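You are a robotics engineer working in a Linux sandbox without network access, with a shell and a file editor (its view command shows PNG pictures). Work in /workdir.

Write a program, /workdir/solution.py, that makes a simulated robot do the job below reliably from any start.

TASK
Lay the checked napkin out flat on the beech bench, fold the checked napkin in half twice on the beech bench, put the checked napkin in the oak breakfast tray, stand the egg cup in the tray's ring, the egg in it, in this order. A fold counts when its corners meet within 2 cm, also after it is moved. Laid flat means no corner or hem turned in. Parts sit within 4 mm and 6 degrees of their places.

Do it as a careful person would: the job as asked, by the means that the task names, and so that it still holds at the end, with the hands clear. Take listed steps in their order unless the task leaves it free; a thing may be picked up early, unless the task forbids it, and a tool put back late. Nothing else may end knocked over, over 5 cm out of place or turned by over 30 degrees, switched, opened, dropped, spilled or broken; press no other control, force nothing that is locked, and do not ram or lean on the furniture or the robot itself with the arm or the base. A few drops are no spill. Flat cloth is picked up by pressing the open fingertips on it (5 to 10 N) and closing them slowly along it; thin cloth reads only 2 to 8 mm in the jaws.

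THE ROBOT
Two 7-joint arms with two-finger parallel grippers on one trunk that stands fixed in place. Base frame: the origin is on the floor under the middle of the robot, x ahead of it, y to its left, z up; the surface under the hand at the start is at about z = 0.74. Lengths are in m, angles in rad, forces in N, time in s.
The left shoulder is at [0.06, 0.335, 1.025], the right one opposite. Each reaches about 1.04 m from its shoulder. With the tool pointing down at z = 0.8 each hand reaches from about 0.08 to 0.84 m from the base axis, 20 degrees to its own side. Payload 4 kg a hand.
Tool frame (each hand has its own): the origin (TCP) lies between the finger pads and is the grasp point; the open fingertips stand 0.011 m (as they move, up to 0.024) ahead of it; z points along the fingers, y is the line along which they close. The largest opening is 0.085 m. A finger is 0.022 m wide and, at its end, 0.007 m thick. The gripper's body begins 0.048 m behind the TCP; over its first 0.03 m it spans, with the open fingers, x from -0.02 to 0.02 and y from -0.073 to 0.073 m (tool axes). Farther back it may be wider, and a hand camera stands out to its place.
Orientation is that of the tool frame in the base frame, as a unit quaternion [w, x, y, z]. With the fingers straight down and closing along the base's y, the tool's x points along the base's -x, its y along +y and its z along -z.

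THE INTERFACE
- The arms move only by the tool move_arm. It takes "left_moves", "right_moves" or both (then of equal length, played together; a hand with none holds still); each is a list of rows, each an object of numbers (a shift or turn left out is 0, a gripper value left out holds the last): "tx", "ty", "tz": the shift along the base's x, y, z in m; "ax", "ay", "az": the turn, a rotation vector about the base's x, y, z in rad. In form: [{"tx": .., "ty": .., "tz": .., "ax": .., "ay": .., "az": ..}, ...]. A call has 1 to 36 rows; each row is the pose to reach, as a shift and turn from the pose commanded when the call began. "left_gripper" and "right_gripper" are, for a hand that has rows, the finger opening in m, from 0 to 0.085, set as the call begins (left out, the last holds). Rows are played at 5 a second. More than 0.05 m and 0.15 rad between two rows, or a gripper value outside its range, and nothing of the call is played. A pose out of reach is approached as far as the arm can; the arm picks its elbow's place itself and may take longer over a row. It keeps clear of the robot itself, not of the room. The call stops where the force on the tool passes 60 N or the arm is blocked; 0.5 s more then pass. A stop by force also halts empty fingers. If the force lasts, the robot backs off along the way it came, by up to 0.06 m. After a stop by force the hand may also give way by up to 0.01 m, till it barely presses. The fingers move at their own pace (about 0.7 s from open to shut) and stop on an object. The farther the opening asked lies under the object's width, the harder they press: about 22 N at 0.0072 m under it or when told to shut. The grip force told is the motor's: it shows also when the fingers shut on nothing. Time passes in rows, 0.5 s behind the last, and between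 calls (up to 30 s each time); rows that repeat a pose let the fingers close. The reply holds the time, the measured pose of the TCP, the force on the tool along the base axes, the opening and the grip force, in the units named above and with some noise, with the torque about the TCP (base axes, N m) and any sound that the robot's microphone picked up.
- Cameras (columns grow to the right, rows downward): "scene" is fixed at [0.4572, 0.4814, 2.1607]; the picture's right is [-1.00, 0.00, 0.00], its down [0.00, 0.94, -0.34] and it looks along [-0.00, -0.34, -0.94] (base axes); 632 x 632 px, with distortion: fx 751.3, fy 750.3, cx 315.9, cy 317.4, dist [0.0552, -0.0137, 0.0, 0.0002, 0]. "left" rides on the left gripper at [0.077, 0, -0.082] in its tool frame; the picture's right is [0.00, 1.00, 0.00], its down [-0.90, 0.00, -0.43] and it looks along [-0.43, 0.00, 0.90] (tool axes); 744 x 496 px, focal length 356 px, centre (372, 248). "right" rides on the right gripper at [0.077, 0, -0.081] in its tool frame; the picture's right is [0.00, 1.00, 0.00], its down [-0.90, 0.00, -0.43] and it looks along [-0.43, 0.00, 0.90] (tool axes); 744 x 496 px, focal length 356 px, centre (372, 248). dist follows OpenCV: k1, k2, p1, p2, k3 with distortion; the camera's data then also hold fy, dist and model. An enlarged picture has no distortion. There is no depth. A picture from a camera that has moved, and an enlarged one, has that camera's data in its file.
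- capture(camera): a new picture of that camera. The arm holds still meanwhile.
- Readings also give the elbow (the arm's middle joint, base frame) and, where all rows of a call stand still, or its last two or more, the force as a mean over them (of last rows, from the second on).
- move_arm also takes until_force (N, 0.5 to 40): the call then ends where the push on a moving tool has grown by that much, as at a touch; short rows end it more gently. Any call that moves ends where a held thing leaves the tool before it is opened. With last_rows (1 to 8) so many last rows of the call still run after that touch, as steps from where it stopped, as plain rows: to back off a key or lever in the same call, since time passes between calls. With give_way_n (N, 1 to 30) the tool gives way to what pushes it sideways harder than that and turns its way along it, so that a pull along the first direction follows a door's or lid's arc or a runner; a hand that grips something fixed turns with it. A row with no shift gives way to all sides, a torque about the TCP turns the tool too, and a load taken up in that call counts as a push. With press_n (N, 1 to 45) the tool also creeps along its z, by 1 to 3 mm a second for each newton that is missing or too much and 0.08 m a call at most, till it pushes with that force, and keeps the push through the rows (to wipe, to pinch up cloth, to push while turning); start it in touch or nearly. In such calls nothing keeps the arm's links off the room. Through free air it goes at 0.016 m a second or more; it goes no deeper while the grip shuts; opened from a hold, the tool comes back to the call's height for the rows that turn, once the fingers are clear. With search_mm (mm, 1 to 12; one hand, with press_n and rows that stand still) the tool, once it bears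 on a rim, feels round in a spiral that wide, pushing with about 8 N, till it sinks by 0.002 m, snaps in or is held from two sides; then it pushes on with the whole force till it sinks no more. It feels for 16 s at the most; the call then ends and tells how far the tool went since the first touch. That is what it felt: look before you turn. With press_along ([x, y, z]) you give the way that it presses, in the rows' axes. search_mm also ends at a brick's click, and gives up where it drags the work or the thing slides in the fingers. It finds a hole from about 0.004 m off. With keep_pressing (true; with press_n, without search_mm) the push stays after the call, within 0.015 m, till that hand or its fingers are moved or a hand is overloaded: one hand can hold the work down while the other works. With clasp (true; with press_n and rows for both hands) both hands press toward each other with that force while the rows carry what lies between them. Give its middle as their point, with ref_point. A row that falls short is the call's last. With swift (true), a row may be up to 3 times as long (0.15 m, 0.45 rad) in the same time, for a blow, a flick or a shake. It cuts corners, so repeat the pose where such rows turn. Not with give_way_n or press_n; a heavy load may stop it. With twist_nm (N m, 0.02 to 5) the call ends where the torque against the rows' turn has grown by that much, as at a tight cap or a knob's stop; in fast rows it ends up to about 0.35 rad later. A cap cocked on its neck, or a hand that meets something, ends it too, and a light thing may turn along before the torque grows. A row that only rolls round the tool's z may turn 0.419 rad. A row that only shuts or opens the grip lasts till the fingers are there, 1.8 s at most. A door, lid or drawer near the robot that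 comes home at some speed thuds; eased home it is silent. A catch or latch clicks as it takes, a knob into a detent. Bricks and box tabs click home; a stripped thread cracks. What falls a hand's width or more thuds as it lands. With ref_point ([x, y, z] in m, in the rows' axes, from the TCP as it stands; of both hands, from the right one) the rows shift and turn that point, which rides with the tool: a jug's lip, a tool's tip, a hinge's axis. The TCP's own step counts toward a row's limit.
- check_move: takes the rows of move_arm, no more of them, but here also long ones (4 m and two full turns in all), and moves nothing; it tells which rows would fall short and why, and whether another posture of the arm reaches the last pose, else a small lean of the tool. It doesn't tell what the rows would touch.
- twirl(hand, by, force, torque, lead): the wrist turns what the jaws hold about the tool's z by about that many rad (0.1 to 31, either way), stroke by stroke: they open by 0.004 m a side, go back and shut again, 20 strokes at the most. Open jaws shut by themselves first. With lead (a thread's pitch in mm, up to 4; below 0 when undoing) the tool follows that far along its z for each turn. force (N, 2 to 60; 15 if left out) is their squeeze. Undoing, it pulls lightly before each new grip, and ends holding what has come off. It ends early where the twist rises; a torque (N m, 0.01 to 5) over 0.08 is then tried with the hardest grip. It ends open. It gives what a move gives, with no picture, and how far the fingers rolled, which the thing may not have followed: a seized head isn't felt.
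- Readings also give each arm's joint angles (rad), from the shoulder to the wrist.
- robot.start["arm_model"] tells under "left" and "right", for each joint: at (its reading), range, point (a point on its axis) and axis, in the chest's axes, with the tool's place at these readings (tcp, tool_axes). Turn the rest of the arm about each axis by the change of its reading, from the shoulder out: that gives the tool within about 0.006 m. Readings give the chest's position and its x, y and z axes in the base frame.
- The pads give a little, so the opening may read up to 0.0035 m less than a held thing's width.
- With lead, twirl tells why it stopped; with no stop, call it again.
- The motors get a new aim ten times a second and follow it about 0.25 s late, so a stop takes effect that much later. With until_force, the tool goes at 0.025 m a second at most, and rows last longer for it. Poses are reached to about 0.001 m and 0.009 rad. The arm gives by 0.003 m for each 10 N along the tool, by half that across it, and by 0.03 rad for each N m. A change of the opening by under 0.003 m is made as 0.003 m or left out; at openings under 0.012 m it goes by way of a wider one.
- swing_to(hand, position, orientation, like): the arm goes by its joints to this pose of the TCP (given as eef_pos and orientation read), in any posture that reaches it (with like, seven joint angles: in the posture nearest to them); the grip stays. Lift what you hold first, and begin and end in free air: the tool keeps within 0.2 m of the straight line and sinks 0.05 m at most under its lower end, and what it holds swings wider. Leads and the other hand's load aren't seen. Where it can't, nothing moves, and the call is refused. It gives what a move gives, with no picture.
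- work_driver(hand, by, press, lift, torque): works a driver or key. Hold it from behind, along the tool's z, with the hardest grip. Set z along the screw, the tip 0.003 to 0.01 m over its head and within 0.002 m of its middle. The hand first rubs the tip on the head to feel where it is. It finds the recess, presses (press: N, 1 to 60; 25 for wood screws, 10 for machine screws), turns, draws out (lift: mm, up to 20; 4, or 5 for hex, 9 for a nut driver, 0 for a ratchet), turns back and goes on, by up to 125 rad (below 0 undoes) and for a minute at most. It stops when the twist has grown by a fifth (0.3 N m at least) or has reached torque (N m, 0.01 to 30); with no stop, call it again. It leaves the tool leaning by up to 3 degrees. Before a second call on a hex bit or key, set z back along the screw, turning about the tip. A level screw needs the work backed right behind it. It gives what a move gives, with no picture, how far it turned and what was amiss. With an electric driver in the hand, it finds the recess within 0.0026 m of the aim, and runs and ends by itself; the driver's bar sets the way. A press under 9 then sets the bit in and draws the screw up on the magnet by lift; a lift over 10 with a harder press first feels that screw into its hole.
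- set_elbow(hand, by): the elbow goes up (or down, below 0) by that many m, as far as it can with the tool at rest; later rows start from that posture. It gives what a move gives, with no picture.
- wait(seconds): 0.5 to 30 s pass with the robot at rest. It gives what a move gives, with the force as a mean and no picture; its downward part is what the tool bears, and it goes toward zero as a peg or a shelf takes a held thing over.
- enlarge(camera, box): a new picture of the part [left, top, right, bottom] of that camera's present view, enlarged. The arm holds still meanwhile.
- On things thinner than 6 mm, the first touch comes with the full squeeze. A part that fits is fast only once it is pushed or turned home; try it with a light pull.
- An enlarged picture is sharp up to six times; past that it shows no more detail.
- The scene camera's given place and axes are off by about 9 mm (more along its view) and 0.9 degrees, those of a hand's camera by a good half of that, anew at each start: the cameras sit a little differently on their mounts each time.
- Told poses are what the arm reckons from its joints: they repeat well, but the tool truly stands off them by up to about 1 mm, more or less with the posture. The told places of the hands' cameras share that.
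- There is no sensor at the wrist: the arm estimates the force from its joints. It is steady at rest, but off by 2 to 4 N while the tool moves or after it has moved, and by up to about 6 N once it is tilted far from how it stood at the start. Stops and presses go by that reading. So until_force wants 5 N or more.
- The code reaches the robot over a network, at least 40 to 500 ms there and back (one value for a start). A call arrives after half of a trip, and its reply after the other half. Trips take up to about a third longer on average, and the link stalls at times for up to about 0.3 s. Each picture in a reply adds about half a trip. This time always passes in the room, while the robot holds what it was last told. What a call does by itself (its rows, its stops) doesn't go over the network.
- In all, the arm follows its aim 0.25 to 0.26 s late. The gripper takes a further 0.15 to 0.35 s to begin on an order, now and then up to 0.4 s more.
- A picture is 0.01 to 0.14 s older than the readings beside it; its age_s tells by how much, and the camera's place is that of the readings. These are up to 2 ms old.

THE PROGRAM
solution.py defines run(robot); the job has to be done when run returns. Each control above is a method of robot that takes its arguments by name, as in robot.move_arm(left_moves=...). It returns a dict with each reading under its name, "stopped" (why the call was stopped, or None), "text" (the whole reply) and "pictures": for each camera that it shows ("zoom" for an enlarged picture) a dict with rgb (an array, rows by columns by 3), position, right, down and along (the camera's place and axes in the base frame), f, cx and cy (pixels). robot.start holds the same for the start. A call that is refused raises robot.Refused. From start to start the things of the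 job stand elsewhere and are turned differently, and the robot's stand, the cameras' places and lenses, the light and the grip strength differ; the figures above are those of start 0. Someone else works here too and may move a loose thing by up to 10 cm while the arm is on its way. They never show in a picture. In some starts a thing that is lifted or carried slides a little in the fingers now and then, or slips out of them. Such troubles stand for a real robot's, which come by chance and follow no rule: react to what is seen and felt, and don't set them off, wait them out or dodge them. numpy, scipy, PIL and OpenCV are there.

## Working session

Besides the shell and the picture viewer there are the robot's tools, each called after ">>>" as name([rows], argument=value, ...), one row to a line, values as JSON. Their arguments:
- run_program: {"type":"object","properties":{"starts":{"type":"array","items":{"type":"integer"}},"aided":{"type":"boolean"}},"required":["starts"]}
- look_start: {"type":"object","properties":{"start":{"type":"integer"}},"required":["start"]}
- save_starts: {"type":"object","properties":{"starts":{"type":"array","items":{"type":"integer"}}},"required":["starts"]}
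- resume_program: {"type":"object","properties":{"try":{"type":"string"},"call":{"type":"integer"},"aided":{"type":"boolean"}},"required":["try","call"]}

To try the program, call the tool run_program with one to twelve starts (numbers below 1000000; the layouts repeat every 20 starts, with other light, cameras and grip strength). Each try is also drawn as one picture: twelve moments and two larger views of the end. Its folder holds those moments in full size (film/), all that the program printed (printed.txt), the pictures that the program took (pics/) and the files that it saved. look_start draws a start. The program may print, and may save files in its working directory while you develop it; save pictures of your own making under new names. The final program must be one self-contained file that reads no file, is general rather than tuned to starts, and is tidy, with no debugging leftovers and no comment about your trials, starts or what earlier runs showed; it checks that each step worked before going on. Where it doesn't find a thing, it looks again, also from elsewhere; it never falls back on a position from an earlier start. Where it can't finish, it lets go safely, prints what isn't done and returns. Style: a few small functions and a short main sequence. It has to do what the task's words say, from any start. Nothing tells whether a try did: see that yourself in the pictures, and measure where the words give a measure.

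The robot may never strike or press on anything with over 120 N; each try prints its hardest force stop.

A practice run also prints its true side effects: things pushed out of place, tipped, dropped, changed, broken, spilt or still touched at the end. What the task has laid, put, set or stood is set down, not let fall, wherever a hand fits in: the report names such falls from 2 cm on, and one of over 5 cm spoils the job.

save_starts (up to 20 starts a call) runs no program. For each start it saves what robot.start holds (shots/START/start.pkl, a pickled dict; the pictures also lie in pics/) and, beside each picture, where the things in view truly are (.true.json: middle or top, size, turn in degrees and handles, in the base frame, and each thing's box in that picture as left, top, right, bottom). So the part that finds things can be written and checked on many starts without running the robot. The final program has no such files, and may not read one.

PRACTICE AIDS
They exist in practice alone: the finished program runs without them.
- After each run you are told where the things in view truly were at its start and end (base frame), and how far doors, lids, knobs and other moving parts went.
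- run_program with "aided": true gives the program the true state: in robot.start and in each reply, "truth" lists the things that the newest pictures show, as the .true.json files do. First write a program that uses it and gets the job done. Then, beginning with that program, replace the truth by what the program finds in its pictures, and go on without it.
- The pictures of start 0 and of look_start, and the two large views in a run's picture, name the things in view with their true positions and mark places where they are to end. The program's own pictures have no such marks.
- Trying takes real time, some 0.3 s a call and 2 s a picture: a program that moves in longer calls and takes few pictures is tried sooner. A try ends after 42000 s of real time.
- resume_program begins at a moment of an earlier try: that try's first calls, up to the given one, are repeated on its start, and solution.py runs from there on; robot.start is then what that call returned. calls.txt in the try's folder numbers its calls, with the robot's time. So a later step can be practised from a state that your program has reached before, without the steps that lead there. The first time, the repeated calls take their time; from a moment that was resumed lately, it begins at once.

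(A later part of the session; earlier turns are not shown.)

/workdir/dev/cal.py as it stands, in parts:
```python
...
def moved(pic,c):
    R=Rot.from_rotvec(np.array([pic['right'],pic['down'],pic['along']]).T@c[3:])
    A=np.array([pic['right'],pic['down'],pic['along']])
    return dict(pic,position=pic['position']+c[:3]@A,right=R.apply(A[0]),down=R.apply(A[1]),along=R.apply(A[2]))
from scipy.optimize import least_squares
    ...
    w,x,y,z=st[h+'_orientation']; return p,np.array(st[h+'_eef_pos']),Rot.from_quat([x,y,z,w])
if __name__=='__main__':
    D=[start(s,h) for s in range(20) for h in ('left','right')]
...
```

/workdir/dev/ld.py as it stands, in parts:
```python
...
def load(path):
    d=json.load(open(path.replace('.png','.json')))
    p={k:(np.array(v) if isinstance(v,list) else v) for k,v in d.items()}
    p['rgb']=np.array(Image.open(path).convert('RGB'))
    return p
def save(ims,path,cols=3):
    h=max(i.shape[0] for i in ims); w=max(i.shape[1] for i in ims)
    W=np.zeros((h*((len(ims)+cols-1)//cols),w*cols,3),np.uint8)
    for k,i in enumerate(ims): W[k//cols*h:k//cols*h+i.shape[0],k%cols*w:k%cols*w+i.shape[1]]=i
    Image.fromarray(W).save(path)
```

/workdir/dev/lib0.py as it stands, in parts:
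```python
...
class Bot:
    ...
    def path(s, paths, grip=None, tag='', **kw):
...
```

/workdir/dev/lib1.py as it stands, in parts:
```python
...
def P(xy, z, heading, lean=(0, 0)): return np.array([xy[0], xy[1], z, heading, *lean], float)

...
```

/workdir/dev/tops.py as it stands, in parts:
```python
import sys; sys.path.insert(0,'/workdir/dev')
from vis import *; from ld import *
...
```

```bash
cd /workdir; cat > dev/p1_vision.py <<'EOF'
"""Spread and fold the napkin, lay it in the tray, then set the egg cup in its ring and the egg in the cup."""
from collections import namedtuple

import cv2
import numpy as np
from scipy import ndimage
from scipy.optimize import least_squares
from scipy.spatial.transform import Rotation

HANDS = ('left', 'right')
SIDE = {'left': 1, 'right': -1}
BENCH = 0.74                    # height of the bench top
NAPKIN = 0.38                   # side of the napkin
CHECK = 0.03                    # period of its stripes
HEM = 0.01                      # width of the stripe along each hem
TRAY = (0.34, 0.26, 0.762)      # length, width, height of the rim
BOARD = (0.11, 0.2, 0.75)
OPEN = 0.085


# ---------------------------------------------------------------- geometry

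def unit(angle):
    return np.array([np.cos(angle), np.sin(angle)])


def bearing(v):
    return np.arctan2(v[1], v[0])


def wrap(angle, mid=0.0, period=2 * np.pi):
    return mid + (angle - mid + period / 2) % period - period / 2


def norm(v):
    return np.linalg.norm(v, axis=-1)


def along(v):
    return v / norm(v)[..., None]


def left_of(v):
    return v[..., ::-1] * [-1, 1]


def lifted(xy, z):
    xy = np.asarray(xy, float)
    return np.concatenate([xy, np.broadcast_to(z, xy.shape[:-1])[..., None]], -1)


# ---------------------------------------------------------------- pictures

def axes(pic):
    return np.array([pic['right'], pic['down'], pic['along']])


def project(pic, points):
    q = (points - pic['position']) @ axes(pic).T
    return q[..., :2] / np.maximum(q[..., 2:], 1e-3) * pic['f'] + [pic['cx'], pic['cy']]


def pixels(image, px):
    return ndimage.map_coordinates(image, [px[..., 1] - 0.5, px[..., 0] - 0.5], order=1, mode='nearest')


def remounted(pic, fix):
    """The picture with its camera shifted by fix[:3] and turned by fix[3:], in the camera's own axes."""
    right, down, ahead = Rotation.from_rotvec(fix[3:] @ axes(pic)).apply(axes(pic))
    return dict(pic, position=pic['position'] + fix[:3] @ axes(pic), right=right, down=down, along=ahead)


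def mount_error(pic, to_base):
    """How a hand camera truly sits, from the edges of the open finger pads in its picture."""
    edges = [((0.0111, 0.0438, -0.022), (0.0111, 0.0438, 0.008), (0, 1, 0)),
             ((-0.0111, 0.0425, -0.019), (-0.0111, 0.0425, 0.007), (-1, 0, 0)),
             ((-0.007, 0.0425, 0.011), (0.007, 0.0425, 0.011), (0, 0, 1))]
    model = np.array([np.linspace((a, n), (b, n), 14) * [1, s, 1] for s in (1, -1) for a, b, n in edges])
    points = to_base(model[:, :, 0].reshape(-1, 3))
    px = project(pic, points)
    normal = along(left_of(np.gradient(px.reshape(6, -1, 2), axis=1).reshape(-1, 2)))
    brighter = project(pic, to_base((model[:, :, 0] + 0.001 * model[:, :, 1]).reshape(-1, 3))) - px
    normal *= np.sign(np.sum(normal * brighter, 1))[:, None]
    grey = pic['rgb'].astype(np.float32).mean(-1)
    shifts = np.mgrid[-12:12.1:0.75, -12:12.1:0.75, -24:25:2].reshape(3, -1).T / 1000
    q, n = project(pic, points[::2] - (shifts @ axes(pic))[:, None]), 2.5 * normal[::2]
    soft = cv2.GaussianBlur(np.log(grey + 4), (0, 0), 1.5)
    fix = np.r_[shifts[np.argmax(np.tanh(3 * (pixels(soft, q + n) - pixels(soft, q - n))).mean(1))], 0, 0, 0]
    grey, n = cv2.GaussianBlur(grey, (0, 0), 0.7), normal[:, None]
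    for reach in (4, 2.5):
        q = project(remounted(pic, fix), points)[:, None] + np.arange(-reach, reach, 0.1)[:, None] * n
        found = q[np.arange(len(q)), np.argmax(pixels(grey, q + n) - pixels(grey, q - n), 1)]
        fix = least_squares(lambda f: np.r_[np.sum((project(remounted(pic, f), points) - found) * normal, 1), f[3:] / 0.004],
                            fix, loss='soft_l1', f_scale=0.5, x_scale=1e-3).x
    return fix


def past_fingers(pic, to_base):
    """Mask of the pixels that the open fingers leave free."""
    free = np.ones(pic['rgb'].shape[:2], np.uint8)
    sections = [(0.013, 0.014, 0.041, 0.053), (-0.005, 0.014, 0.041, 0.060), (-0.04, 0.021, 0.041, 0.078)]
    for side in (1, -1):
        box = np.array([(s * x, side * y, z) for z, x, *ys in sections for y in ys for s in (1, -1)])
        cv2.fillConvexPoly(free, cv2.convexHull(project(pic, to_base(box)).astype(np.int32)), 0)
    free[int(project(pic, to_base(np.array([0.02, 0, -0.022])))[1]):] = 0
    return free


class Top:
    """A picture redrawn as seen from straight above, on the plane at height z: rows run along x, columns along y."""

    def __init__(self, pic, centre, half, z=BENCH + 0.002, res=0.001):
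        self.res, self.origin = res, np.asarray(centre[:2]) - half
        n = int(2 * half / res)
        px = project(pic, lifted(self.xy(np.mgrid[:n, :n].transpose(1, 2, 0)), z)).astype(np.float32) - 0.5
        self.seen = cv2.remap(pic['free'], px, None, cv2.INTER_NEAREST) > 0
        self.rgb = cv2.remap(np.ascontiguousarray(pic['rgb']), px, None, cv2.INTER_LINEAR, borderMode=cv2.BORDER_REPLICATE)
        self.log = np.log(cv2.GaussianBlur(self.rgb.astype(np.float32), (0, 0), 0.8) + 4)
        r, g, b = self.log.transpose(2, 0, 1)
        self.red, self.tan, self.light = r - g, g - b, (r + g + b) / 3

    def xy(self, ij):
        return self.origin + np.asarray(ij) * self.res

    def at(self, image, xy):
        ij = (xy - self.origin) / self.res
        return ndimage.map_coordinates(image.astype(np.float32), [ij[..., 0], ij[..., 1]], order=1, mode='nearest')


def disc(radius):
    return cv2.getStructuringElement(cv2.MORPH_ELLIPSE, (2 * max(1, round(radius)) + 1,) * 2)


def grow(mask, radius):
    return cv2.dilate(mask.astype(np.uint8), disc(radius)) > 0


def shrink(mask, radius):
    return cv2.erode(mask.astype(np.uint8), disc(radius)) > 0


def biggest(mask, weight):
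    labels, n = ndimage.label(mask)
    return labels == 1 + np.argmax(ndimage.sum(weight, labels, range(1, n + 1))) if n else mask


# ---------------------------------------------------------------- seeing the napkin

Corner = namedtuple('Corner', 'xy back ahead index match')    # back and ahead: its two sides, going anticlockwise


def napkin_mask(top):
    mm = 0.001 / top.res
    lit = top.seen & (top.light > 3.2)
    if not lit.any():
        return None
    redder = top.red - top.tan
    checks = lit & (redder > max(0.5, np.percentile(redder[lit], 20) + 0.6)) & (top.red > 0.55)
    checks = grow(shrink(checks, 1.5 * mm), 1.5 * mm)
    near = biggest(grow(checks, 24 * mm), checks)
    checks &= near
    if checks.sum() < 600 * mm * mm:
        return None
    core = shrink(grow(checks, 24 * mm), 25 * mm)
    cloth = np.median(top.tan[core])
    around = grow(near, 15 * mm) & ~near & top.seen & (top.tan > cloth + 0.12)
    wood = np.median(top.tan[around]) if around.any() else cloth + 0.3
    mask = near & top.seen & (top.tan < (cloth + wood) / 2) | core
    mask &= grow(shrink(mask, 2 * mm), 3 * mm)
    return ndimage.binary_fill_holes(biggest(mask, checks))


def outline(top, mask):
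    """The mask's border, anticlockwise, one point a millimetre."""
    c = max(cv2.findContours(mask.astype(np.uint8), cv2.RETR_EXTERNAL, cv2.CHAIN_APPROX_NONE)[0], key=len)[:, 0, ::-1]
    c = ndimage.gaussian_filter1d(top.xy(c), 1.5, axis=0, mode='wrap')
    if np.sum(left_of(c) * np.roll(c, -1, 0)) < 0:
        c = c[::-1]
    c = c - 0.5 * top.res * left_of(along(np.roll(c, -2, 0) - np.roll(c, 2, 0) + 1e-9))
    c = np.vstack([c, c[:1]])
    s = np.r_[0, np.cumsum(norm(np.diff(c, axis=0)))]
    return np.stack([np.interp(np.arange(0, s[-1], 0.001), s, k) for k in c.T], 1)


def stripes(depth):
    """The pattern at a depth from a hem: 1 in the hem's own colour, -1 in the other."""
    return np.clip(2 * np.sin((HEM - depth) * 2 * np.pi / CHECK), -1, 1)


def standard(v):
    v = v - v.mean(-1, keepdims=True)
    return v / (norm(v)[..., None] + 1e-6)


class Cloth:
    """The napkin in one picture: its outline, its corners and its stripes."""

    def __init__(self, top, mask):
        self.top, self.mask, self.dye = top, mask, np.exp(-top.red)
        self.edge = outline(top, mask)
        self.centre = (self.edge.min(0) + self.edge.max(0)) / 2
        self.whole = top.seen[grow(mask, 3)].mean() > 0.997
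        n = len(self.edge)
        back, ahead = along(np.roll(self.edge, 30, 0) - self.edge), along(np.roll(self.edge, -30, 0) - self.edge)
        bend = np.where(np.sum(left_of(ahead) * back, 1) > 0, np.sum(back * ahead, 1), -1)
        tips = [i for i in range(n) if bend[i] > -0.65 and bend[i] == bend[np.arange(i - 25, i + 26) % n].max()]
        self.tips = sorted(map(self.corner_at, tips), key=lambda c: -c.match)
        self.corners = [c for c in self.tips if c.match > 0.62]

    def piece(self, i, j):
        return self.edge[np.arange(i, j) % len(self.edge)]

    def corner_at(self, i):
        """A tip of the outline, and how well its stripes match those at a true corner."""
        sides = self.piece(i - 42, i - 6)[::-1], self.piece(i + 7, i + 43)
        back, ahead = (along(np.polyfit(np.arange(36), s, 1)[0]) for s in sides)
        lengths = np.linalg.lstsq(np.stack([back, -ahead], 1), sides[1].mean(0) - sides[0].mean(0), rcond=None)[0]
        xy = sides[0].mean(0) + lengths[0] * back
        u, v = np.mgrid[0.003:0.048:0.0015, 0.003:0.048:0.0015].reshape(2, -1)
        grid = xy + u[:, None] * back + v[:, None] * ahead
        if norm(xy - self.edge[i]) > 0.012 or self.top.at(shrink(self.top.seen, 6), grid).mean() < 0.97:
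            return Corner(self.edge[i], back, ahead, i, 0.0)
        dye = standard(self.top.at(self.dye, grid))
        return Corner(xy, back, ahead, i, np.sqrt(2) * min(abs(dye @ standard(stripes(d))) for d in (u, v)))

    def hem_match(self, a, b):
        """How well the stripes along the outline from corner a to corner b match a hem, at the worst place."""
        run = self.piece(a.index + 15, a.index + (b.index - a.index) % len(self.edge) - 15)
        if len(run) < 100:
            return 0.0
        inward = left_of(along(np.gradient(ndimage.gaussian_filter1d(run, 12, axis=0, mode='nearest'), axis=0)))
        depth = np.arange(0.002, 0.033, 0.001)
        band = self.top.at(self.dye, run[:, None] + depth[:, None] * inward[:, None])
        match = standard(ndimage.uniform_filter1d(band, 30, axis=0)[15:-15]) @ standard(stripes(depth))
        return max(match.min(), -match.max())

    def hems(self):
        """Pairs of neighbouring true corners with the whole hem between them in sight."""
        ring = sorted(self.corners, key=lambda c: c.index)
        return [(a, b) for a, b in zip(ring, ring[1:] + ring[:1])
                if 0.87 < norm(b.xy - a.xy) / NAPKIN < 1.04 and (b.index - a.index) % len(self.edge) < 1200 * NAPKIN
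                and min(a.ahead @ along(b.xy - a.xy), b.back @ along(a.xy - b.xy)) > 0.85]

    def stripe_phase(self, xy, direction, inward):
        """Distance along direction from xy to the nearest middle of a red stripe, taken in a band inward of xy."""
        s = np.arange(-0.04, 0.0401, 0.001)
        band = xy + s[:, None, None] * direction + np.arange(-0.008, 0.0221, 0.001)[:, None] * inward
        weight = np.exp(-0.5 * (s / 0.015) ** 2)[:, None] * self.top.at(shrink(self.mask & self.top.seen, 2), band)
        k = np.broadcast_to(2 * np.pi / CHECK * s[:, None], weight.shape)
        rows = np.concatenate([np.stack([np.cos(k), np.sin(k)], -1), np.broadcast_to(np.eye(k.shape[1]), k.shape + k.shape[1:])], -1)
        root = np.sqrt(weight).ravel()
        c = np.linalg.lstsq(rows.reshape(root.size, -1) * root[:, None], -self.top.at(self.dye, band).ravel() * root, rcond=None)[0]
        return bearing(c) * CHECK / (2 * np.pi)


def see_napkin(pic, centre, half=0.33):
    top = Top(pic, centre, half)
    mask = napkin_mask(top)
    return None if mask is None else Cloth(top, mask)


# ---------------------------------------------------------------- seeing the tray and the board

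Frame = namedtuple('Frame', 'xy turn match')


def rectangle(size, frame):
    ex = unit(frame.turn)
    return frame.xy + np.array([(1, 1), (-1, 1), (-1, -1), (1, -1)]) * size[:2] / 2 @ np.array([ex, left_of(ex)])


def find_rectangle(pic, size, centre, half):
    """Where straight edges form a rectangle of this size, at its height."""
    top = Top(pic, centre, half, size[2], 0.002)
    slope = np.stack(np.gradient(top.log, axis=(0, 1)), -1) * shrink(top.seen, 3)[..., None, None]
    best = Frame(np.asarray(centre), 0.0, 0.0)
    for turn in np.radians(np.arange(-40, 41, 1.0)):
        score = 0
        corners = rectangle(size, Frame(0.0, turn, 0.0)) / top.res
        n = int(norm(corners[0])) + 2
        for a, b in zip(corners, np.roll(corners, -1, 0)):
            across = np.tanh(norm(slope @ left_of(along(b - a))) / 0.08) - np.tanh(norm(slope @ along(b - a)) / 0.08)
            line = np.zeros((2 * n + 1,) * 2, np.float32)
            np.add.at(line, tuple(np.round(np.linspace(a, b, 200) + n).astype(int).T), 1 / 800)
            score = score + cv2.filter2D(across.astype(np.float32), -1, line, borderType=cv2.BORDER_CONSTANT)
        if score.max() > best.match:
            best = Frame(top.xy(np.unravel_index(np.argmax(score), score.shape)), turn, float(score.max()))
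    return best
EOF
cat > dev/t1.py <<'EOF'
import sys; sys.path.insert(0,'/workdir/dev')
from p1_vision import *; from ld import *
import pickle, os
def to_base_of(pic):
    A=axes(pic); ty=A[0]; tx=-0.9026*A[1]-0.4305*A[2]; tz=np.cross(tx,ty)
    T=np.array([tx,ty,tz]); o=pic['position']-np.array([0.077,0,-0.0815])@T
    return lambda p: o+p@T
FIX={}
def fix_of(run,h):
    if (run,h) not in FIX:
        p=load(f'{run}/pics/000_{h}.png'); FIX[run,h]=mount_error(p,to_base_of(p))
    return FIX[run,h]
def cal(f,run=None):
    p=load(f); h='left' if 'left' in f.split('/')[-1] else 'right'; tb=to_base_of(p)
    p=remounted(p,fix_of(run or f.split('/pics')[0],h)); p['free']=past_fingers(p,tb); return p
def centre_of(p):
    c=p['position'][:2]+p['along'][:2]*(0.74-p['position'][2])/p['along'][2]
    t=Top(p,c,0.5,res=0.002); m=napkin_mask(t)
    if m is None: return c
    ij=np.argwhere(m); return t.xy((ij.min(0)+ij.max(0))/2)
def draw(c,label,size=380):
    t=c.top; im=(t.rgb*(0.45+0.55*t.seen[...,None])).astype(np.uint8); P=lambda xy: tuple(((xy-t.origin)/t.res)[::-1].round().astype(int).tolist())
    im=np.ascontiguousarray(im); cv2.polylines(im,[np.array([P(e) for e in c.edge])],True,(0,255,255),1)
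    for a,b in c.hems(): cv2.line(im,P(a.xy),P(b.xy),(0,0,255),1)
    im=np.ascontiguousarray(im[::-1,::-1]); n=len(im); k=size/n; im=cv2.resize(im,(size,size),interpolation=cv2.INTER_AREA); Q=lambda xy: tuple(int(k*(n-1-v)) for v in P(xy))
    for k_ in c.tips: cv2.circle(im,Q(k_.xy),4,(0,255,0) if k_.match>0.62 else (255,0,255),1); cv2.putText(im,f'{k_.match:.2f}',Q(k_.xy),0,0.4,(255,255,255),1)
    for a,b in c.hems(): cv2.putText(im,f'h{c.hem_match(a,b):.2f} {norm(a.xy-b.xy)*1000:.0f}',Q((a.xy+b.xy)/2+[0,0.04]),0,0.4,(255,255,0),1)
    cv2.putText(im,label,(3,12),0,0.42,(255,255,0),1); return im
if __name__=='__main__':
    ims=[]
    for f in sys.argv[3:]:
        p=cal(f); c=see_napkin(p,centre_of(p),float(sys.argv[2]))
        if c: ims.append(draw(c,f.replace('/pics','')[5:-4]))
    save(ims,'/tmp/a.png',int(sys.argv[1]))
EOF
ls runs/006_start1/pics/000*; python3 dev/t1.py 4 0.23 runs/006_start{0/pics/050,1/pics/048,2/pics/049,3/pics/050,9/pics/050,14/pics/050,17/pics/046,19/pics/047}_right.png runs/006_start{0/pics/033,17/pics/030,2/pics/032,9/pics/033}_left.png
```

```text
runs/006_start1/pics/000_left.json
runs/006_start1/pics/000_left.png
runs/006_start1/pics/000_right.json
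runs/006_start1/pics/000_right.png
runs/006_start1/pics/000_scene.json
runs/006_start1/pics/000_scene.png
```

View /tmp/a.png

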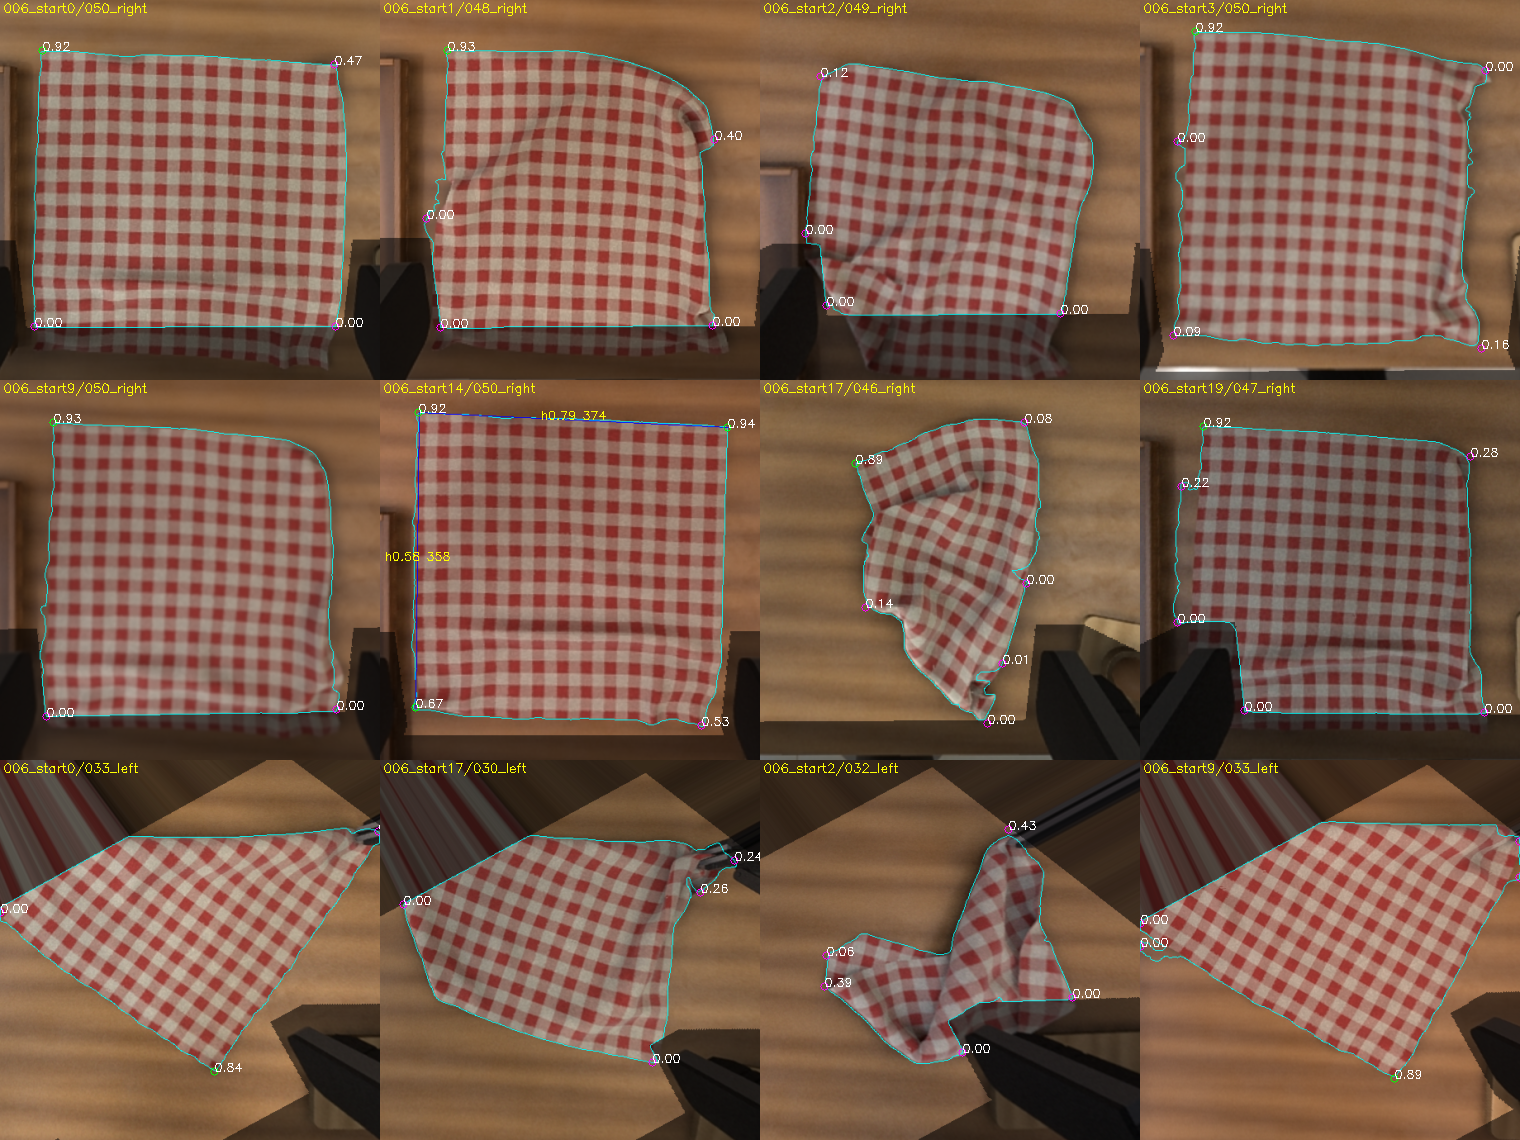

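```bash
cd /workdir; ls; ls dev; ls runs; cat dev/p1_vision.py
```

```text
__pycache__
dev
pics
runs
shots
solution.py
start0
act1.py
cal.py
crop.py
e1.py
e10.py
e11.py
e2.py
e3.py
e4.py
e5.py
e6.py
e7.py
e8.py
e9.py
ids.py
kin.py
ld.py
lib0.py
lib1.py
lock
m.py
p1_vision.py
t1.py
tops.py
vis.py
002_start0
003_start0
003_start4
003_start9
004_start1
004_start14
004_start15
004_start19
004_start3
004_start7
005_start0
005_start14
005_start17
005_start4
005_start7
005_start9
006_start0
006_start1
006_start14
006_start17
006_start19
006_start2
006_start3
006_start9
007_start0
008_start0
009_start0
010_start0
011_start0
012_start14
013_start14
014_start14
015_start14
016_start14
017_start14
018_start14
019_start14
020_start14
021_start14
022_start14
023_start14
024_start14
025_start14
026_start14
"""Spread and fold the napkin, lay it in the tray, then set the egg cup in its ring and the egg in the cup."""
from collections import namedtuple

import cv2
import numpy as np
from scipy import ndimage
from scipy.optimize import least_squares
from scipy.spatial.transform import Rotation

HANDS = ('left', 'right')
SIDE = {'left': 1, 'right': -1}
BENCH = 0.74                    # height of the bench top
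NAPKIN = 0.38                   # side of the napkin
CHECK = 0.03                    # period of its stripes
HEM = 0.01                      # width of the stripe along each hem
TRAY = (0.34, 0.26, 0.762)      # length, width, height of the rim
BOARD = (0.11, 0.2, 0.75)
OPEN = 0.085


# ---------------------------------------------------------------- geometry

def unit(angle):
    return np.array([np.cos(angle), np.sin(angle)])


def bearing(v):
    return np.arctan2(v[1], v[0])


def wrap(angle, mid=0.0, period=2 * np.pi):
    return mid + (angle - mid + period / 2) % period - period / 2


def norm(v):
    return np.linalg.norm(v, axis=-1)


def along(v):
    return v / norm(v)[..., None]


def left_of(v):
    return v[..., ::-1] * [-1, 1]


def lifted(xy, z):
    xy = np.asarray(xy, float)
    return np.concatenate([xy, np.broadcast_to(z, xy.shape[:-1])[..., None]], -1)


# ---------------------------------------------------------------- pictures

def axes(pic):
    return np.array([pic['right'], pic['down'], pic['along']])


def project(pic, points):
    q = (points - pic['position']) @ axes(pic).T
    return q[..., :2] / np.maximum(q[..., 2:], 1e-3) * pic['f'] + [pic['cx'], pic['cy']]


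def pixels(image, px):
    return ndimage.map_coordinates(image, [px[..., 1] - 0.5, px[..., 0] - 0.5], order=1, mode='nearest')


def remounted(pic, fix):
    """The picture with its camera shifted by fix[:3] and turned by fix[3:], in the camera's own axes."""
    right, down, ahead = Rotation.from_rotvec(fix[3:] @ axes(pic)).apply(axes(pic))
    return dict(pic, position=pic['position'] + fix[:3] @ axes(pic), right=right, down=down, along=ahead)


def mount_error(pic, to_base):
    """How a hand camera truly sits, from the edges of the open finger pads in its picture."""
    edges = [((0.0111, 0.0438, -0.022), (0.0111, 0.0438, 0.008), (0, 1, 0)),
             ((-0.0111, 0.0425, -0.019), (-0.0111, 0.0425, 0.007), (-1, 0, 0)),
             ((-0.007, 0.0425, 0.011), (0.007, 0.0425, 0.011), (0, 0, 1))]
    model = np.array([np.linspace((a, n), (b, n), 14) * [1, s, 1] for s in (1, -1) for a, b, n in edges])
    points = to_base(model[:, :, 0].reshape(-1, 3))
    px = project(pic, points)
    normal = along(left_of(np.gradient(px.reshape(6, -1, 2), axis=1).reshape(-1, 2)))
    brighter = project(pic, to_base((model[:, :, 0] + 0.001 * model[:, :, 1]).reshape(-1, 3))) - px
    normal *= np.sign(np.sum(normal * brighter, 1))[:, None]
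    grey = pic['rgb'].astype(np.float32).mean(-1)
    shifts = np.mgrid[-12:12.1:0.75, -12:12.1:0.75, -24:25:2].reshape(3, -1).T / 1000
    q, n = project(pic, points[::2] - (shifts @ axes(pic))[:, None]), 2.5 * normal[::2]
    soft = cv2.GaussianBlur(np.log(grey + 4), (0, 0), 1.5)
    fix = np.r_[shifts[np.argmax(np.tanh(3 * (pixels(soft, q + n) - pixels(soft, q - n))).mean(1))], 0, 0, 0]
    grey, n = cv2.GaussianBlur(grey, (0, 0), 0.7), normal[:, None]
    for reach in (4, 2.5):
        q = project(remounted(pic, fix), points)[:, None] + np.arange(-reach, reach, 0.1)[:, None] * n
        found = q[np.arange(len(q)), np.argmax(pixels(grey, q + n) - pixels(grey, q - n), 1)]
        fix = least_squares(lambda f: np.r_[np.sum((project(remounted(pic, f), points) - found) * normal, 1), f[3:] / 0.004],
                            fix, loss='soft_l1', f_scale=0.5, x_scale=1e-3).x
    return fix


def past_fingers(pic, to_base):
    """Mask of the pixels that the open fingers leave free."""
    free = np.ones(pic['rgb'].shape[:2], np.uint8)
    sections = [(0.013, 0.014, 0.041, 0.053), (-0.005, 0.014, 0.041, 0.060), (-0.04, 0.021, 0.041, 0.078)]
    for side in (1, -1):
        box = np.array([(s * x, side * y, z) for z, x, *ys in sections for y in ys for s in (1, -1)])
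        cv2.fillConvexPoly(free, cv2.convexHull(project(pic, to_base(box)).astype(np.int32)), 0)
    free[int(project(pic, to_base(np.array([0.02, 0, -0.022])))[1]):] = 0
    return free


class Top:
    """A picture redrawn as seen from straight above, on the plane at height z: rows run along x, columns along y."""

    def __init__(self, pic, centre, half, z=BENCH + 0.002, res=0.001):
        self.res, self.origin = res, np.asarray(centre[:2]) - half
        n = int(2 * half / res)
        px = project(pic, lifted(self.xy(np.mgrid[:n, :n].transpose(1, 2, 0)), z)).astype(np.float32) - 0.5
        self.seen = cv2.remap(pic['free'], px, None, cv2.INTER_NEAREST) > 0
        self.rgb = cv2.remap(np.ascontiguousarray(pic['rgb']), px, None, cv2.INTER_LINEAR, borderMode=cv2.BORDER_REPLICATE)
        self.log = np.log(cv2.GaussianBlur(self.rgb.astype(np.float32), (0, 0), 0.8) + 4)
        r, g, b = self.log.transpose(2, 0, 1)
        self.red, self.tan, self.light = r - g, g - b, (r + g + b) / 3

    def xy(self, ij):
        return self.origin + np.asarray(ij) * self.res

    def at(self, image, xy):
        ij = (xy - self.origin) / self.res
        return ndimage.map_coordinates(image.astype(np.float32), [ij[..., 0], ij[..., 1]], order=1, mode='nearest')


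def disc(radius):
    return cv2.getStructuringElement(cv2.MORPH_ELLIPSE, (2 * max(1, round(radius)) + 1,) * 2)


def grow(mask, radius):
    return cv2.dilate(mask.astype(np.uint8), disc(radius)) > 0


def shrink(mask, radius):
    return cv2.erode(mask.astype(np.uint8), disc(radius)) > 0


def biggest(mask, weight):
    labels, n = ndimage.label(mask)
    return labels == 1 + np.argmax(ndimage.sum(weight, labels, range(1, n + 1))) if n else mask


# ---------------------------------------------------------------- seeing the napkin

Corner = namedtuple('Corner', 'xy back ahead index match')    # back and ahead: its two sides, going anticlockwise


def napkin_mask(top):
    mm = 0.001 / top.res
    lit = top.seen & (top.light > 3.2)
    if not lit.any():
        return None
    redder = top.red - top.tan
    checks = lit & (redder > max(0.5, np.percentile(redder[lit], 20) + 0.6)) & (top.red > 0.55)
    checks = grow(shrink(checks, 1.5 * mm), 1.5 * mm)
    near = biggest(grow(checks, 24 * mm), checks)
    checks &= near
    if checks.sum() < 600 * mm * mm:
        return None
    core = shrink(grow(checks, 24 * mm), 25 * mm)
    cloth = np.median(top.tan[core])
    around = grow(near, 15 * mm) & ~near & top.seen & (top.tan > cloth + 0.12)
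    wood = np.median(top.tan[around]) if around.any() else cloth + 0.3
    mask = near & top.seen & (top.tan < (cloth + wood) / 2) | core
    mask &= grow(shrink(mask, 2 * mm), 3 * mm)
    return ndimage.binary_fill_holes(biggest(mask, checks))


def outline(top, mask):
    """The mask's border, anticlockwise, one point a millimetre."""
    c = max(cv2.findContours(mask.astype(np.uint8), cv2.RETR_EXTERNAL, cv2.CHAIN_APPROX_NONE)[0], key=len)[:, 0, ::-1]
    c = ndimage.gaussian_filter1d(top.xy(c), 1.5, axis=0, mode='wrap')
    if np.sum(left_of(c) * np.roll(c, -1, 0)) < 0:
        c = c[::-1]
    c = c - 0.5 * top.res * left_of(along(np.roll(c, -2, 0) - np.roll(c, 2, 0) + 1e-9))
    c = np.vstack([c, c[:1]])
    s = np.r_[0, np.cumsum(norm(np.diff(c, axis=0)))]
    return np.stack([np.interp(np.arange(0, s[-1], 0.001), s, k) for k in c.T], 1)


def stripes(depth):
    """The pattern at a depth from a hem: 1 in the hem's own colour, -1 in the other."""
    return np.clip(2 * np.sin((HEM - depth) * 2 * np.pi / CHECK), -1, 1)


def standard(v):
    v = v - v.mean(-1, keepdims=True)
    return v / (norm(v)[..., None] + 1e-6)


class Cloth:
    """The napkin in one picture: its outline, its corners and its stripes."""

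    def __init__(self, top, mask):
        self.top, self.mask, self.dye = top, mask, np.exp(-top.red)
        self.edge = outline(top, mask)
        self.centre = (self.edge.min(0) + self.edge.max(0)) / 2
        self.whole = top.seen[grow(mask, 3)].mean() > 0.997
        n = len(self.edge)
        back, ahead = along(np.roll(self.edge, 30, 0) - self.edge), along(np.roll(self.edge, -30, 0) - self.edge)
        bend = np.where(np.sum(left_of(ahead) * back, 1) > 0, np.sum(back * ahead, 1), -1)
        tips = [i for i in range(n) if bend[i] > -0.65 and bend[i] == bend[np.arange(i - 25, i + 26) % n].max()]
        self.tips = sorted(map(self.corner_at, tips), key=lambda c: -c.match)
        self.corners = [c for c in self.tips if c.match > 0.62]

    def piece(self, i, j):
        return self.edge[np.arange(i, j) % len(self.edge)]

    def corner_at(self, i):
        """A tip of the outline, and how well its stripes match those at a true corner."""
        sides = self.piece(i - 42, i - 6)[::-1], self.piece(i + 7, i + 43)
        back, ahead = (along(np.polyfit(np.arange(36), s, 1)[0]) for s in sides)
        lengths = np.linalg.lstsq(np.stack([back, -ahead], 1), sides[1].mean(0) - sides[0].mean(0), rcond=None)[0]
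        xy = sides[0].mean(0) + lengths[0] * back
        u, v = np.mgrid[0.003:0.048:0.0015, 0.003:0.048:0.0015].reshape(2, -1)
        grid = xy + u[:, None] * back + v[:, None] * ahead
        if norm(xy - self.edge[i]) > 0.012 or self.top.at(shrink(self.top.seen, 6), grid).mean() < 0.97:
            return Corner(self.edge[i], back, ahead, i, 0.0)
        dye = standard(self.top.at(self.dye, grid))
        return Corner(xy, back, ahead, i, np.sqrt(2) * min(abs(dye @ standard(stripes(d))) for d in (u, v)))

    def hem_match(self, a, b):
        """How well the stripes along the outline from corner a to corner b match a hem, at the worst place."""
        run = self.piece(a.index + 15, a.index + (b.index - a.index) % len(self.edge) - 15)
        if len(run) < 100:
            return 0.0
        inward = left_of(along(np.gradient(ndimage.gaussian_filter1d(run, 12, axis=0, mode='nearest'), axis=0)))
        depth = np.arange(0.002, 0.033, 0.001)
        band = self.top.at(self.dye, run[:, None] + depth[:, None] * inward[:, None])
        match = standard(ndimage.uniform_filter1d(band, 30, axis=0)[15:-15]) @ standard(stripes(depth))
        return max(match.min(), -match.max())

    def hems(self):
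        """Pairs of neighbouring true corners with the whole hem between them in sight."""
        ring = sorted(self.corners, key=lambda c: c.index)
        return [(a, b) for a, b in zip(ring, ring[1:] + ring[:1])
                if 0.87 < norm(b.xy - a.xy) / NAPKIN < 1.04 and (b.index - a.index) % len(self.edge) < 1200 * NAPKIN
                and min(a.ahead @ along(b.xy - a.xy), b.back @ along(a.xy - b.xy)) > 0.85]

    def stripe_phase(self, xy, direction, inward):
        """Distance along direction from xy to the nearest middle of a red stripe, taken in a band inward of xy."""
        s = np.arange(-0.04, 0.0401, 0.001)
        band = xy + s[:, None, None] * direction + np.arange(-0.008, 0.0221, 0.001)[:, None] * inward
        weight = np.exp(-0.5 * (s / 0.015) ** 2)[:, None] * self.top.at(shrink(self.mask & self.top.seen, 2), band)
        k = np.broadcast_to(2 * np.pi / CHECK * s[:, None], weight.shape)
        rows = np.concatenate([np.stack([np.cos(k), np.sin(k)], -1), np.broadcast_to(np.eye(k.shape[1]), k.shape + k.shape[1:])], -1)
        root = np.sqrt(weight).ravel()
        c = np.linalg.lstsq(rows.reshape(root.size, -1) * root[:, None], -self.top.at(self.dye, band).ravel() * root, rcond=None)[0]
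        return bearing(c) * CHECK / (2 * np.pi)


def see_napkin(pic, centre, half=0.33):
    top = Top(pic, centre, half)
    mask = napkin_mask(top)
    return None if mask is None else Cloth(top, mask)


# ---------------------------------------------------------------- seeing the tray and the board

Frame = namedtuple('Frame', 'xy turn match')


def rectangle(size, frame):
    ex = unit(frame.turn)
    return frame.xy + np.array([(1, 1), (-1, 1), (-1, -1), (1, -1)]) * size[:2] / 2 @ np.array([ex, left_of(ex)])


def find_rectangle(pic, size, centre, half):
    """Where straight edges form a rectangle of this size, at its height."""
    top = Top(pic, centre, half, size[2], 0.002)
    slope = np.stack(np.gradient(top.log, axis=(0, 1)), -1) * shrink(top.seen, 3)[..., None, None]
    best = Frame(np.asarray(centre), 0.0, 0.0)
    for turn in np.radians(np.arange(-40, 41, 1.0)):
        score = 0
        corners = rectangle(size, Frame(0.0, turn, 0.0)) / top.res
        n = int(norm(corners[0])) + 2
        for a, b in zip(corners, np.roll(corners, -1, 0)):
            across = np.tanh(norm(slope @ left_of(along(b - a))) / 0.08) - np.tanh(norm(slope @ along(b - a)) / 0.08)
            line = np.zeros((2 * n + 1,) * 2, np.float32)
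            np.add.at(line, tuple(np.round(np.linspace(a, b, 200) + n).astype(int).T), 1 / 800)
            score = score + cv2.filter2D(across.astype(np.float32), -1, line, borderType=cv2.BORDER_CONSTANT)
        if score.max() > best.match:
            best = Frame(top.xy(np.unravel_index(np.argmax(score), score.shape)), turn, float(score.max()))
    return best
```

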